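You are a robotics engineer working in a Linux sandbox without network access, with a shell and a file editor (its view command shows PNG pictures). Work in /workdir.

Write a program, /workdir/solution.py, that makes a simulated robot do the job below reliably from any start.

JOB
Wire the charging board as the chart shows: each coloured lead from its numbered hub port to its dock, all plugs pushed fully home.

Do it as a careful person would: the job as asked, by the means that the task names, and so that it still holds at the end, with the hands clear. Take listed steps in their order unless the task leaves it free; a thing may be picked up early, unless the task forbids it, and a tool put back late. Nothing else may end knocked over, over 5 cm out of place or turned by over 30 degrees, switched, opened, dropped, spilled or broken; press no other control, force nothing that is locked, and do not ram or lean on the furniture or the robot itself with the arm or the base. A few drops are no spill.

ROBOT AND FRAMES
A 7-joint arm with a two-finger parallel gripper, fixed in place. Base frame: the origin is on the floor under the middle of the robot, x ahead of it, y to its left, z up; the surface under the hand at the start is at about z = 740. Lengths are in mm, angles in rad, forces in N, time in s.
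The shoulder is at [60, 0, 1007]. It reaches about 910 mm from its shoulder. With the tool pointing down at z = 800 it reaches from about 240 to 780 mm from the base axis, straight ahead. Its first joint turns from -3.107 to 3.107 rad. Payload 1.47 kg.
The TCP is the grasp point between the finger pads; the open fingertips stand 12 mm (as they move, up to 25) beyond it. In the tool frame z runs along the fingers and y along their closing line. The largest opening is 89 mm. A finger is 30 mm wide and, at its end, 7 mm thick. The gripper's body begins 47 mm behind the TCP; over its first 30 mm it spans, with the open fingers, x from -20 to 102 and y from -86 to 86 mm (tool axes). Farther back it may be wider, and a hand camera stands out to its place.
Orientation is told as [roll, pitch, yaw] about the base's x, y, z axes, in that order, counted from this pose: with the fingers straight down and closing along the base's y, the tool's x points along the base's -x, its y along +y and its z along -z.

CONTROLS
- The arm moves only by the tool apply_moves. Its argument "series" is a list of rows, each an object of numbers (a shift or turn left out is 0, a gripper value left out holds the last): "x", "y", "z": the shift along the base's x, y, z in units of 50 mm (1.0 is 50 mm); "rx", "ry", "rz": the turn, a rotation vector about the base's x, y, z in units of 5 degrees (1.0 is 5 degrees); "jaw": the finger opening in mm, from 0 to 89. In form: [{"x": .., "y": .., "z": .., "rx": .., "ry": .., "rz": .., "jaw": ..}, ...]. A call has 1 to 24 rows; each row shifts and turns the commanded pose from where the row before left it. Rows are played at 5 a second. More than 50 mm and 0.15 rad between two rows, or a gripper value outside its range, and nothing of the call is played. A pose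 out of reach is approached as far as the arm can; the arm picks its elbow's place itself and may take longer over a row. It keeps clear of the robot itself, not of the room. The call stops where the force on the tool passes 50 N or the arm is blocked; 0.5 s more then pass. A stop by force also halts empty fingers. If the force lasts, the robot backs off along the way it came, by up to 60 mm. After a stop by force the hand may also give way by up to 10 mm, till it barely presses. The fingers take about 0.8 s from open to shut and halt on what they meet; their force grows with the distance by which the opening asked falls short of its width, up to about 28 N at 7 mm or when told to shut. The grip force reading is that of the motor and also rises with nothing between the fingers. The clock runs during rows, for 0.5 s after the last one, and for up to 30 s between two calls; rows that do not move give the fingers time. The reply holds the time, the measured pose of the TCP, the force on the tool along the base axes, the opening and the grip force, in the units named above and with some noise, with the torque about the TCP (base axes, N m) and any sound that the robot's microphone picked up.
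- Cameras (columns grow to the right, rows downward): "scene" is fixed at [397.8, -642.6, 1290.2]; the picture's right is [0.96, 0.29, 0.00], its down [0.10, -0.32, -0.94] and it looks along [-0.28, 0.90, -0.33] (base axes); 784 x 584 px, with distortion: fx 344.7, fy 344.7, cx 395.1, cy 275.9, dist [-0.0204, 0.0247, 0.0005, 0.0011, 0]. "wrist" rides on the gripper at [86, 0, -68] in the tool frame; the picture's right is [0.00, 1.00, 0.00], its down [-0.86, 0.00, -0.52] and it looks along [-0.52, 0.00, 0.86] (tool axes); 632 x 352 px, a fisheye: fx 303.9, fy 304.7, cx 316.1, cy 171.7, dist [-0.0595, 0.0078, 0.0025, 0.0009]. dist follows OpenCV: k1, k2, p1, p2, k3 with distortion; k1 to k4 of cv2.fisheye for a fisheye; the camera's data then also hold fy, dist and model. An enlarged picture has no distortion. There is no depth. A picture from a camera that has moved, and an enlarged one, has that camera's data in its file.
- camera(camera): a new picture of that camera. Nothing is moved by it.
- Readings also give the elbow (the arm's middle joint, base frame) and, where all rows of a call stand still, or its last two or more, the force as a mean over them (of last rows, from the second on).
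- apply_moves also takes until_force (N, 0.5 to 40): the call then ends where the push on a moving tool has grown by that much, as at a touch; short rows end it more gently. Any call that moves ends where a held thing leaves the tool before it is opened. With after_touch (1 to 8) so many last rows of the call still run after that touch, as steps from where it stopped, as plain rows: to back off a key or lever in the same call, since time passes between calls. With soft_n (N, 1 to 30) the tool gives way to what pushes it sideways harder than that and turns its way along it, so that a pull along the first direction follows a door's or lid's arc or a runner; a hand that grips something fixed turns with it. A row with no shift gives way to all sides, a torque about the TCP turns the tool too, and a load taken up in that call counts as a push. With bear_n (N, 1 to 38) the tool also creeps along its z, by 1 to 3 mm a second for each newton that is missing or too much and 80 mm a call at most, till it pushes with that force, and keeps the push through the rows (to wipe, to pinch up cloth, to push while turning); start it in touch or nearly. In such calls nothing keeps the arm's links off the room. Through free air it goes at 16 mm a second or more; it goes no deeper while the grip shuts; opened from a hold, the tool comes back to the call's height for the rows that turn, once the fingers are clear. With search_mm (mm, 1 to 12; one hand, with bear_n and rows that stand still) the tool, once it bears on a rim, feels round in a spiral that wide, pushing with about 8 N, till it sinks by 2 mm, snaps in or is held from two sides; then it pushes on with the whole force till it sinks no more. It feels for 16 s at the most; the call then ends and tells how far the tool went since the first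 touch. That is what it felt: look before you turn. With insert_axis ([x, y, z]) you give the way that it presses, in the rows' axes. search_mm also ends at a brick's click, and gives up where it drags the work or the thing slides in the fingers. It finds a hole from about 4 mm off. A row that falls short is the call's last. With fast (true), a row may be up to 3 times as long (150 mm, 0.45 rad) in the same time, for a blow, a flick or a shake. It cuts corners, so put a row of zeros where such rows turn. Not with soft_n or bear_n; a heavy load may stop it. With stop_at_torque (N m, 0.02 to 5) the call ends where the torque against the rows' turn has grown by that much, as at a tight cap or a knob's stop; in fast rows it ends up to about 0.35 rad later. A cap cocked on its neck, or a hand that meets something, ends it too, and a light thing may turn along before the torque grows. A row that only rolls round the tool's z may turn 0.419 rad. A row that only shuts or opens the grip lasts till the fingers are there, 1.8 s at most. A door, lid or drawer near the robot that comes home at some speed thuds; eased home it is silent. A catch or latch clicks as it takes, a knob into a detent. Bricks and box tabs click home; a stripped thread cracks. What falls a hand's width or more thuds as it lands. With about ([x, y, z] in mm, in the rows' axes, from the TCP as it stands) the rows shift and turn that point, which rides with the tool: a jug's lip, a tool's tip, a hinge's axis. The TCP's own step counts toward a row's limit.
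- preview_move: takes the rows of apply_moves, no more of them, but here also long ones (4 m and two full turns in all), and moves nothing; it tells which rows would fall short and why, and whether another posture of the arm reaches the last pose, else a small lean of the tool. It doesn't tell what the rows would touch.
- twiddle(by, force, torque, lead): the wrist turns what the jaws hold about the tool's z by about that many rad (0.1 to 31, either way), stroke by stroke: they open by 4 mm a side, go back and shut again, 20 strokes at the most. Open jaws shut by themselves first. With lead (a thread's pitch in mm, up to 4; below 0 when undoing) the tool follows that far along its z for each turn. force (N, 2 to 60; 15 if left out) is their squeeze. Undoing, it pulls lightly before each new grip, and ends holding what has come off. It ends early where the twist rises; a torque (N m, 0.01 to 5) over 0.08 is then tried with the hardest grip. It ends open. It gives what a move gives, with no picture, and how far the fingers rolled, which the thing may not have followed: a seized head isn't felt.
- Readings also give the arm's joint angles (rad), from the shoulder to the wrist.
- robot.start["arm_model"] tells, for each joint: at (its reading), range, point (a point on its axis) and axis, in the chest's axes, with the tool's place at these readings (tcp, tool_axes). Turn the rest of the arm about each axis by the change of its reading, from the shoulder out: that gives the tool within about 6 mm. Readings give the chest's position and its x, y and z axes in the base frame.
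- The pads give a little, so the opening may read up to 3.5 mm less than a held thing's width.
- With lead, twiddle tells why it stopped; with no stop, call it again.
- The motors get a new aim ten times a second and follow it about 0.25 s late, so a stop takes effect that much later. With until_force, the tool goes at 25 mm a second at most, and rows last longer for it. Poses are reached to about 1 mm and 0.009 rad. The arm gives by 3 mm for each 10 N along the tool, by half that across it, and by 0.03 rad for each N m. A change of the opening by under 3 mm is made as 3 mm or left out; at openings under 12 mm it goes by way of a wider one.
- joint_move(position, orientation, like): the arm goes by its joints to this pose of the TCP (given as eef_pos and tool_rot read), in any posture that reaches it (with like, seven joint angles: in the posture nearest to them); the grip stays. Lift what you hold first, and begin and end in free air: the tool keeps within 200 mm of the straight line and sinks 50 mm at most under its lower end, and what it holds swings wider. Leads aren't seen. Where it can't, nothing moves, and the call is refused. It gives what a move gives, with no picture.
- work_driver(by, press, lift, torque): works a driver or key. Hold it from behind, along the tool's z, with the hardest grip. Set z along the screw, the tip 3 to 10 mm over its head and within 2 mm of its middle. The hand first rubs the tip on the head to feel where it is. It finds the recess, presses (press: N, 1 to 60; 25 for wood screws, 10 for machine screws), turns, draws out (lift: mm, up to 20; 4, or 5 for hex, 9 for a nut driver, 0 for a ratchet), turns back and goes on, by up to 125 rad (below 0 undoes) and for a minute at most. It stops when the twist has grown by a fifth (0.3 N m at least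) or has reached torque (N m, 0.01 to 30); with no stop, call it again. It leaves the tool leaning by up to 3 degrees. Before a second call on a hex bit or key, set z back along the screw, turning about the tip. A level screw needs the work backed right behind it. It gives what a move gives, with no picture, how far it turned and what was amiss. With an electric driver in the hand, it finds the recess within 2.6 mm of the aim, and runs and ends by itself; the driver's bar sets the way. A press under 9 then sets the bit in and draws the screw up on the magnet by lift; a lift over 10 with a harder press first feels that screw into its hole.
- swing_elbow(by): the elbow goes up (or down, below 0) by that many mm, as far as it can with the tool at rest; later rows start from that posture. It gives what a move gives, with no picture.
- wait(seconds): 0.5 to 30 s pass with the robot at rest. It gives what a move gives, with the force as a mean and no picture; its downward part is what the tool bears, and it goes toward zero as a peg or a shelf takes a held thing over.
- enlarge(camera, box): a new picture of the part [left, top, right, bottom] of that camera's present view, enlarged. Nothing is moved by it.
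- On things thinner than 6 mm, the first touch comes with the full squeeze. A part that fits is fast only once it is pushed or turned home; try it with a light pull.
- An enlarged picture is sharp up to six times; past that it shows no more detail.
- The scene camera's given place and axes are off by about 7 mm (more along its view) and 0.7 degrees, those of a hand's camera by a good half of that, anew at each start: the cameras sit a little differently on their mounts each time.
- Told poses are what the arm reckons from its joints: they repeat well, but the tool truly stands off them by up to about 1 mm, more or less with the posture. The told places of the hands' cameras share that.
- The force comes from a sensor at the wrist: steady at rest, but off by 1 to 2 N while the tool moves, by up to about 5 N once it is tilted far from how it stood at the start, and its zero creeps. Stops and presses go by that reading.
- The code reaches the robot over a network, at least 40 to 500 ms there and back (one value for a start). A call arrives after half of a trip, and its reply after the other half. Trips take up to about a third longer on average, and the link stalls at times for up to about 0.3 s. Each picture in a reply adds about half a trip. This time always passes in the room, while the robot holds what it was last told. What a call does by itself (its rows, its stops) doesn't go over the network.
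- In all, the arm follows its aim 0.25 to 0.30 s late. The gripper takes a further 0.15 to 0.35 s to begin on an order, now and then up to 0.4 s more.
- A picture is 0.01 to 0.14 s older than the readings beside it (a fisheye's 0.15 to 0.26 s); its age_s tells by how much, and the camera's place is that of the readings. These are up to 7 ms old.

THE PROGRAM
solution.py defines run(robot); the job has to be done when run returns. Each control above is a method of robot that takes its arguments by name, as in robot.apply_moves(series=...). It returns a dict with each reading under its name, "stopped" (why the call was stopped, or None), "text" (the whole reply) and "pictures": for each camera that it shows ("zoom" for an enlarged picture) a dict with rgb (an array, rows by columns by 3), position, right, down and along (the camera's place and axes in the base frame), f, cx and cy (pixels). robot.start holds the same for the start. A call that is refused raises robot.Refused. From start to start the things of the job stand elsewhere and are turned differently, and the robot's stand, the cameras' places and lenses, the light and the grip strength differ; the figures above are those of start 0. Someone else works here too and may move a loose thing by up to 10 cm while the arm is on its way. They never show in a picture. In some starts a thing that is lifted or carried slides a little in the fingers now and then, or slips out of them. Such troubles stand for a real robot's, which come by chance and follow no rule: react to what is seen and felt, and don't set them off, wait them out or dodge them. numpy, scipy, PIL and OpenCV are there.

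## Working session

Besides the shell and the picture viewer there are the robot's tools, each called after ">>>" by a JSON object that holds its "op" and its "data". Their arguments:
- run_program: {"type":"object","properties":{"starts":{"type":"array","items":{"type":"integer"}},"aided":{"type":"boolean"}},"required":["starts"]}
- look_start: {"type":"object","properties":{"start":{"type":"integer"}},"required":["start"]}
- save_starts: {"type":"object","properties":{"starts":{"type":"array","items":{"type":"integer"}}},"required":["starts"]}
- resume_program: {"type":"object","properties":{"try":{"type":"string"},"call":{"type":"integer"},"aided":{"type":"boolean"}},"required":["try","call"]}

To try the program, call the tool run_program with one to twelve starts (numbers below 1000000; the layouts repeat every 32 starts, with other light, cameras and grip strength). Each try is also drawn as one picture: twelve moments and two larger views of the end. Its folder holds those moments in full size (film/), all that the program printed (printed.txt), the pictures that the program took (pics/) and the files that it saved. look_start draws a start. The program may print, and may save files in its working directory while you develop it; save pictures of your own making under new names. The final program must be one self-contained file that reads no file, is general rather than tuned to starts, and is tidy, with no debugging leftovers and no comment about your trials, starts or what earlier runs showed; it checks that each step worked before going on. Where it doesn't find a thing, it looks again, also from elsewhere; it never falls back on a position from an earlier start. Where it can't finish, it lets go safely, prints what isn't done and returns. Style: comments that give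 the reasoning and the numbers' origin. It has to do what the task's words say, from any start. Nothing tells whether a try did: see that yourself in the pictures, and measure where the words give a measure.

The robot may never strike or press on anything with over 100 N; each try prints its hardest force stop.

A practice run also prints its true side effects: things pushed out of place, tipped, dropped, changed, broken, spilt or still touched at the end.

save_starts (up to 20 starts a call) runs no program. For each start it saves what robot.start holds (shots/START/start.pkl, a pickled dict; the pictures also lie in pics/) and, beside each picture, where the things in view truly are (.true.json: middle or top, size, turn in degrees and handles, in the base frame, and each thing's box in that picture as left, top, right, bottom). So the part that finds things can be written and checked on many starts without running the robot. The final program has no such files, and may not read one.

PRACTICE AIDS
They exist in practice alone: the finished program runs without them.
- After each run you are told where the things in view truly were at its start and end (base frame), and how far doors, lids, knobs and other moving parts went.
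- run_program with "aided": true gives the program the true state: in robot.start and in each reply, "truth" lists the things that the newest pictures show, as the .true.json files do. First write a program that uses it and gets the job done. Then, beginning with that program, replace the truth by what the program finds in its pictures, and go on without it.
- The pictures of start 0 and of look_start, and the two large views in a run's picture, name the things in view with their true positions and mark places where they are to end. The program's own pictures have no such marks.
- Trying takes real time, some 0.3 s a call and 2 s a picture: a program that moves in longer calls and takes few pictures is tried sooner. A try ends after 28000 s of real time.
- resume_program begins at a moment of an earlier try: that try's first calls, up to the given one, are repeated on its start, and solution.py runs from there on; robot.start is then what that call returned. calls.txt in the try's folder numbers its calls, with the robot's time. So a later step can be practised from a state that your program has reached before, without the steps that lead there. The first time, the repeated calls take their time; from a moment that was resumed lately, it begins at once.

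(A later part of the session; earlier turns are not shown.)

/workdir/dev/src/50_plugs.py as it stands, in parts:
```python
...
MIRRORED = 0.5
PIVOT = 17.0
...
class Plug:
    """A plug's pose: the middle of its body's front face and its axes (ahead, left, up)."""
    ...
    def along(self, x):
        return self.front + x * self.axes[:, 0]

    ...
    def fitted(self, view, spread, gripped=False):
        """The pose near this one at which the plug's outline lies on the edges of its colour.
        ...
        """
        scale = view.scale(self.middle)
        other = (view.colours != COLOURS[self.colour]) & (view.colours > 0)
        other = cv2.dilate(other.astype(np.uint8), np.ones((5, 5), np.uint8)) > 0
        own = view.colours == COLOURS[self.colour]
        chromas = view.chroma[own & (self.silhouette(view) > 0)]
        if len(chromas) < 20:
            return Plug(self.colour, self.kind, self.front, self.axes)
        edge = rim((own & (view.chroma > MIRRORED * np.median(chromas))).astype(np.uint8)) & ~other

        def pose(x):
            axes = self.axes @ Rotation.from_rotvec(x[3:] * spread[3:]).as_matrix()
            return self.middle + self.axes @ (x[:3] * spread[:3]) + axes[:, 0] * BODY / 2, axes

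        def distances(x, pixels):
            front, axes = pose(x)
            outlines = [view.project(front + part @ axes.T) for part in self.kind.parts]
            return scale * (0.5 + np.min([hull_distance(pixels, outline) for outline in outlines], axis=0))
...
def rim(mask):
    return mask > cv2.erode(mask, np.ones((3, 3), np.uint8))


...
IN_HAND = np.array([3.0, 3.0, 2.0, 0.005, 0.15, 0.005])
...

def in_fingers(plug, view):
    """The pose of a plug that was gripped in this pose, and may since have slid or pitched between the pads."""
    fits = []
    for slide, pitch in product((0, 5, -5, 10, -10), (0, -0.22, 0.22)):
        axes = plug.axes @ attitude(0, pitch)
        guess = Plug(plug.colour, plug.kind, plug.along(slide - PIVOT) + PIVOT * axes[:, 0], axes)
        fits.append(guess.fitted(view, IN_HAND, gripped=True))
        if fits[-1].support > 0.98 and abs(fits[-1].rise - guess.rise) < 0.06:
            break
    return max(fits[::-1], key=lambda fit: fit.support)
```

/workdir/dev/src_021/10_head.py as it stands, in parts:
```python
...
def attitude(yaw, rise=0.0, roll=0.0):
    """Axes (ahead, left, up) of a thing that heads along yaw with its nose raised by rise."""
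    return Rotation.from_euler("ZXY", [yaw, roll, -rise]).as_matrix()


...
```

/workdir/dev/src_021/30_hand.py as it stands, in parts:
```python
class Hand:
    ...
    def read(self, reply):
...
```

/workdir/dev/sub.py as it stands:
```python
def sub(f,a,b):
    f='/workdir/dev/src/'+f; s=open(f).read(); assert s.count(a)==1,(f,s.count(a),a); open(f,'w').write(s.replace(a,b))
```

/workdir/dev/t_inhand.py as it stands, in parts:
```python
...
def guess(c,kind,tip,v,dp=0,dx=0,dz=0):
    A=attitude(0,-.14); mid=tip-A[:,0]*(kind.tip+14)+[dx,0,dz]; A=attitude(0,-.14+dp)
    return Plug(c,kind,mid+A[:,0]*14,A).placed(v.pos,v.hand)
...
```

View /workdir/dev/v.jpg

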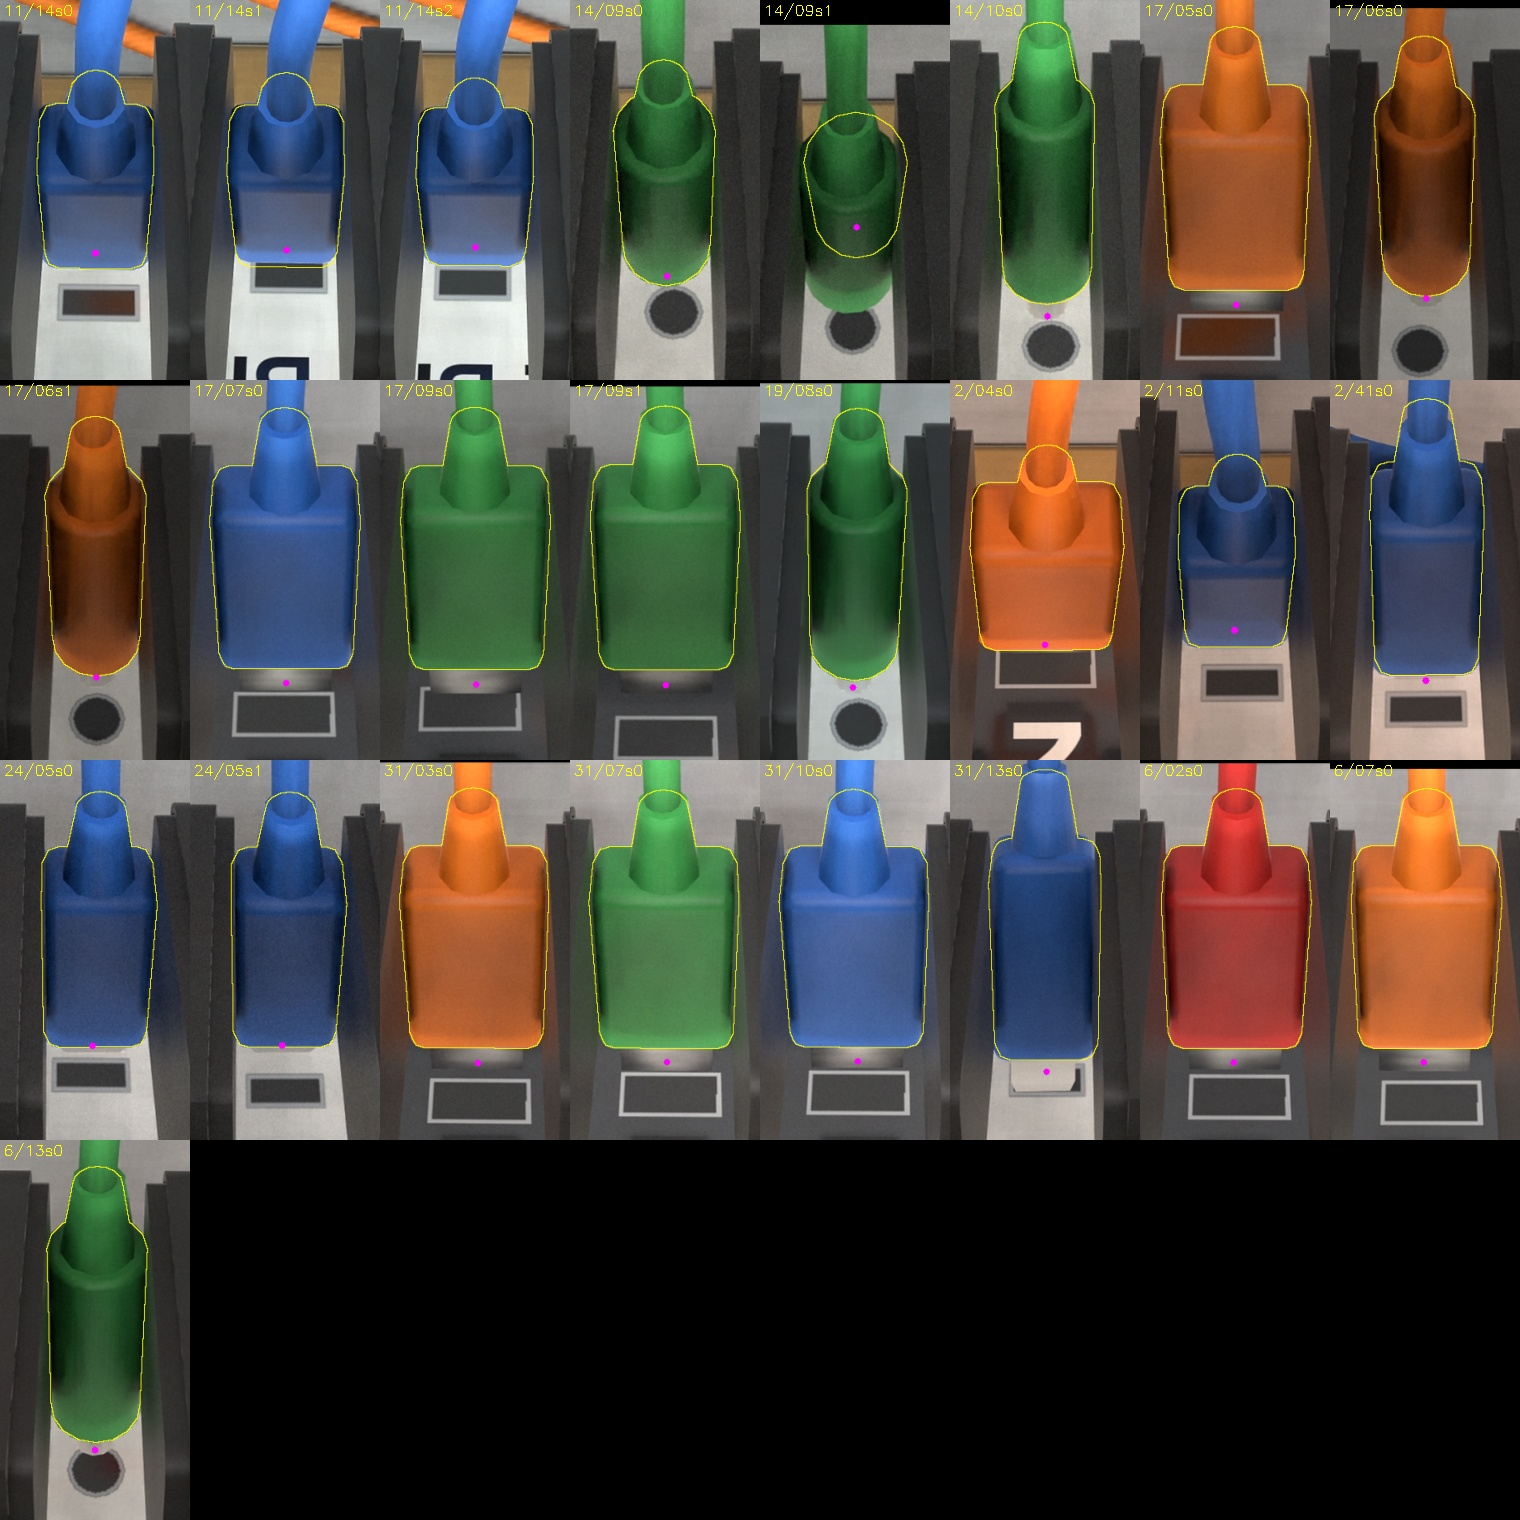

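```bash
cd /workdir; cat > /tmp/e2.py <<'E'
import sys; sys.path.insert(0,'dev')
from sub import sub
sub('50_plugs.py','''        if fits[-1].support > 0.98 and abs(fits[-1].rise - guess.rise) < 0.06:
            break
    return max(fits[::-1], key=lambda fit: fit.support)
''','''        if fits[-1].support > 0.93:
            break
    return max(fits, key=lambda fit: fit.support - 0.02 * np.linalg.norm(fit.along(-PIVOT) - plug.along(-PIVOT)))
''')
sub('50_plugs.py','''        edge = rim((own & (view.chroma > MIRRORED * np.median(chromas))).astype(np.uint8)) & ~other
''','''        own = (own & (view.chroma > MIRRORED * np.median(chromas))).astype(np.uint8)
        if gripped:
            own = cv2.morphologyEx(own, cv2.MORPH_CLOSE, np.ones((int(7 / scale) | 1, 1), np.uint8))
        edge = rim(own) & ~other
''')
E
python3 /tmp/e2.py; python3 dev/t_sl3.py | cut -c6-
```

```text
11/14s0.pkl USB-C [  7.6  -0.4 -22.1] [ 29.   -0.4 -30.4] -21.3 -11.7 1.0 0.1s | 1.00 [ 28.3  -0.4 -29.9] [ 1.4 -0.4 -2.6] -12.1 [-0.
11/14s1.pkl USB-C [  7.4  -1.  -22.2] [ 28.9  -1.  -30.6] -21.3 -4.2 1.0 0.1s | 0.98 [ 29.   -0.9 -29.7] [ 0.7 -0.5  0.3] -2.8 None 
11/14s2.pkl USB-C [  7.3  -0.5 -22.3] [ 28.7  -0.5 -30.7] -21.4 -4.3 1.0 0.1s | 1.00 [ 31.4  -0.1 -36.9] [ 2.4  0.8 -7.2] -8.6 None 
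14/09s0.pkl barrel [  7.2  -0.3 -22.8] [ 33.   -0.3 -30.8] -17.3 -6.4 1.0 0.1s | 0.97 [ 32.8  -0.3 -30.8] [ 1.6 -0.3 -2.7] -6.8 [-0.5
14/09s1.pkl barrel [  7.4  -0.  -22.3] [ 33.   -0.  -30.6] -18.0 -0.6 1.0 0.1s | 1.00 [ 29.2  -0.6 -38.6] [-3.6 -0.2 -7.8] -16.0 [-0.
14/10s0.pkl barrel [  4.   -0.1 -21.8] [ 30.9  -0.1 -23.2] -3.0 2.1 1.0 0.1s | 0.93 [ 30.7  -0.1 -22.7] [-0.2 -0.1  2.3] 3.4 [-0.4 
17/05s0.pkl USB-A [  4.9   0.7 -23.4] [ 30.8   0.7 -25.6] -4.7 3.8 0.86 0.8s | 1.00 [ 30.9   0.7 -25.7] [-0.3  0.7  1.6] 3.7 [ 0.  
17/06s0.pkl barrel [  5.5   0.7 -24.8] [ 32.4   0.6 -27.5] -5.7 1.5 1.0 0.2s | 0.94 [ 28.8   0.7 -25.4] [-2.3  0.7  0.9] -1.7 [ 0. 
17/06s1.pkl barrel [  4.    0.7 -22.7] [ 30.8   0.7 -25.9] -6.9 2.1 0.92 0.3s | 1.00 [ 28.9   0.6 -25.4] [ 0.1 -0.1 -0. ] -1.7 [ 0. 
17/07s0.pkl USB-A [  4.9   0.6 -24.3] [ 30.9   0.6 -26.2] -4.1 3.7 1.0 0.0s | 1.00 [ 30.5   0.6 -26. ] [1.  0.6 1.3] 3.3 [ 0.1 -0.
17/09s0.pkl USB-A [  4.6   0.6 -24.7] [ 30.5   0.6 -26.3] -3.5 4.7 1.0 0.0s | 1.00 [ 30.3   0.6 -26.1] [0.9 0.6 1.6] 4.4 [-0. -0. 
17/09s1.pkl USB-A [  4.8   0.7 -24.4] [ 30.8   0.7 -25.8] -3.1 0.7 1.0 0.0s | 1.00 [ 30.9   0.7 -25.8] [0.6 0.  0.3] 0.9 [-0.1 -0.
19/08s0.pkl barrel [  4.7  -0.1 -22.7] [ 31.5  -0.1 -26.5] -8.1 0.7 1.0 0.1s | 0.96 [ 32.   -0.1 -26.5] [ 0.2 -0.1  1.2] 2.6 [-0.5 
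2/04s0.pkl USB-A [  5.1  -0.7 -22.8] [ 29.9  -0.7 -30.7] -17.7 -2.6 1.0 0.1s | 1.00 [ 29.5  -0.7 -30.4] [ 0.2 -0.7  0.3] -2.8 [ 0.4
2/11s0.pkl USB-C [ 11.3  -0.6 -26.2] [ 32.9  -0.6 -34. ] -19.9 -9.7 1.0 0.7s | 1.00 [ 27.7  -0.6 -30.4] [ 0.8 -0.6 -2.6] -12.5 [ 0.
2/41s0.pkl USB-C [  4.   -0.8 -25.1] [ 26.9  -0.8 -26.7] -3.9 4.4 0.8 0.7s | 0.78 [ 27.   -0.8 -26.8] [ 0.1 -0.8  1.1] 4.5 [ 0.5 
24/05s0.pkl USB-C [  5.   -0.  -23.9] [ 27.9   0.  -26.4] -6.2 1.0 1.0 0.0s | 1.00 [ 28.    0.  -26.5] [0.8 0.  0.9] 1.2 [-0.2  0.
24/05s1.pkl USB-C [  5.    0.3 -23.9] [ 27.8   0.3 -26.3] -6.1 -0.3 1.0 0.0s | 1.00 [ 27.9   0.4 -26.4] [-0.1  0.3  0.1] -0.2 [-0.2
31/03s0.pkl USB-A [  4.   -0.2 -24.4] [ 29.9  -0.2 -26.8] -5.3 3.4 1.0 0.0s | 1.00 [ 29.8  -0.2 -26.8] [-0.  -0.2  1.4] 3.4 [-0.1 
31/07s0.pkl USB-A [  5.2  -0.2 -24.7] [ 31.1  -0.3 -26.8] -4.6 3.7 1.0 0.0s | 1.00 [ 31.5  -0.3 -27.1] [ 1.  -0.3  1.9] 4.2 [0.1 0
31/10s0.pkl USB-A [  4.   -0.3 -24.7] [ 29.9  -0.3 -27.4] -6.0 2.5 1.0 0.0s | 1.00 [ 30.2  -0.3 -27.6] [ 0.4 -0.3  1.1] 2.9 [ 0.1 
31/13s0.pkl USB-C [  3.2   0.1 -25.4] [ 26.1   0.1 -22.8] 6.6 16.0 0.95 0.1s | 0.91 [ 26.8   0.  -23.3] [-0.3  0.   5.3] 16.8 None 
6/02s0.pkl USB-A [  4.   -0.4 -24.6] [ 29.9  -0.4 -26.9] -5.0 3.7 1.0 0.0s | 1.00 [ 30.2  -0.4 -27.1] [-0.1 -0.4  1.7] 4.0 [ 0.1 
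6/07s0.pkl USB-A [  3.5  -0.4 -25.4] [ 29.5  -0.4 -27.2] -4.0 3.7 1.0 0.0s | 1.00 [ 29.5  -0.3 -27.2] [-1.  -0.3  0.9] 3.7 [-0.1 
6/13s0.pkl barrel [  5.1  -0.2 -22.3] [ 32.   -0.3 -24.7] -5.0 3.7 1.0 0.1s | 1.00 [ 32.   -0.3 -24.6] [ 1.  -0.3  3.1] 4.2 [0.1 0
```

```bash
cd /workdir; cat > /tmp/e2.py <<'E'
import sys; sys.path.insert(0,'dev')
from sub import sub
sub('50_plugs.py','''        own = (own & (view.chroma > MIRRORED * np.median(chromas))).astype(np.uint8)
        if gripped:
            own = cv2.morphologyEx(own, cv2.MORPH_CLOSE, np.ones((int(7 / scale) | 1, 1), np.uint8))
        edge = rim(own) & ~other
''','''        edge = rim((own & (view.chroma > MIRRORED * np.median(chromas))).astype(np.uint8)) & ~other
''')
s=open('dev/src/50_plugs.py').read()
i=s.index('def in_fingers(')
s=s[:i]+'''def in_fingers(plug, view):
    """The pose of a plug that was gripped in this pose, and may since have slid or pitched between the pads."""
    def score(fit):
        return fit.support - 0.03 * np.linalg.norm(fit.along(-PIVOT) - plug.along(-PIVOT))

    fits = []
    for slide, pitch in product((0, 5, -5, 10, -10), (0, -0.22, 0.22)):
        axes = plug.axes @ attitude(0, pitch)
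        guess = Plug(plug.colour, plug.kind, plug.along(slide - PIVOT) + PIVOT * axes[:, 0], axes)
        fits.append(guess.fitted(view, IN_HAND, gripped=True))
        if score(fits[-1]) > 0.92:
            break
    return max(fits, key=score)
'''
open('dev/src/50_plugs.py','w').write(s)
E
python3 /tmp/e2.py; python3 dev/t_sl3.py | cut -c6- | grep "^1[14]\|17/0[56]\|^2/\|31/13"
```

```text
11/14s0.pkl USB-C [  7.6  -0.2 -23. ] [ 28.4  -0.3 -33. ] -25.6 -16.1 1.0 0.9s | 1.00 [ 28.3  -0.4 -29.9] [ 1.4 -0.4 -2.6] -12.1 [-0.
11/14s1.pkl USB-C [  7.4  -0.9 -21.9] [ 29.   -0.9 -29.8] -20.0 -2.9 0.99 0.8s | 0.98 [ 29.   -0.9 -29.7] [ 0.7 -0.5  0.3] -2.8 None 
11/14s2.pkl USB-C [  7.3  -0.5 -22.3] [ 28.7  -0.5 -30.7] -21.4 -4.3 1.0 0.9s | 1.00 [ 31.4  -0.1 -36.9] [ 2.4  0.8 -7.2] -8.6 None 
14/09s0.pkl barrel [  7.   -0.3 -22.7] [ 32.8  -0.3 -30.6] -17.0 -6.1 0.98 0.8s | 0.97 [ 32.8  -0.3 -30.8] [ 1.6 -0.3 -2.7] -6.8 [-0.5
14/09s1.pkl barrel [  4.5   0.9 -23.6] [ 27.1   0.9 -38.4] -33.2 -15.8 1.0 0.1s | 1.00 [ 29.2  -0.6 -38.6] [-3.6 -0.2 -7.8] -16.0 [-0.
14/10s0.pkl barrel [  6.1  -0.1 -24.3] [ 33.   -0.2 -24.1] 0.4 5.5 0.99 0.3s | 0.93 [ 30.7  -0.1 -22.7] [-0.2 -0.1  2.3] 3.4 [-0.4 
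17/05s0.pkl USB-A [  5.1   0.7 -23.7] [ 31.    0.7 -25.8] -4.7 3.8 1.0 0.0s | 1.00 [ 30.9   0.7 -25.7] [-0.3  0.7  1.6] 3.7 [ 0.  
17/06s0.pkl barrel [  4.    0.7 -22.7] [ 30.7   0.7 -26.9] -8.8 -1.6 1.0 0.1s | 0.94 [ 28.8   0.7 -25.4] [-2.3  0.7  0.9] -1.7 [ 0. 
17/06s1.pkl barrel [  6.1   0.6 -24.6] [ 33.    0.6 -27.6] -6.3 2.7 0.95 0.8s | 1.00 [ 28.9   0.6 -25.4] [ 0.1 -0.1 -0. ] -1.7 [ 0. 
2/04s0.pkl USB-A [  5.   -0.7 -22.6] [ 29.8  -0.7 -30.6] -17.8 -2.7 1.0 0.1s | 1.00 [ 29.5  -0.7 -30.4] [ 0.2 -0.7  0.3] -2.8 [ 0.4
2/11s0.pkl USB-C [  7.4  -0.5 -22.6] [ 28.8  -0.5 -31.1] -21.7 -11.5 1.0 0.9s | 1.00 [ 27.7  -0.6 -30.4] [ 0.8 -0.6 -2.6] -12.5 [ 0.
2/41s0.pkl USB-C [  3.9  -0.8 -25.1] [ 26.9  -0.8 -26.7] -3.9 4.4 0.78 0.7s | 0.78 [ 27.   -0.8 -26.8] [ 0.1 -0.8  1.1] 4.5 [ 0.5 
31/13s0.pkl USB-C [  2.1   0.2 -24.2] [ 25.    0.2 -22.1] 5.2 14.6 1.0 0.4s | 0.91 [ 26.8   0.  -23.3] [-0.3  0.   5.3] 16.8 None 
```

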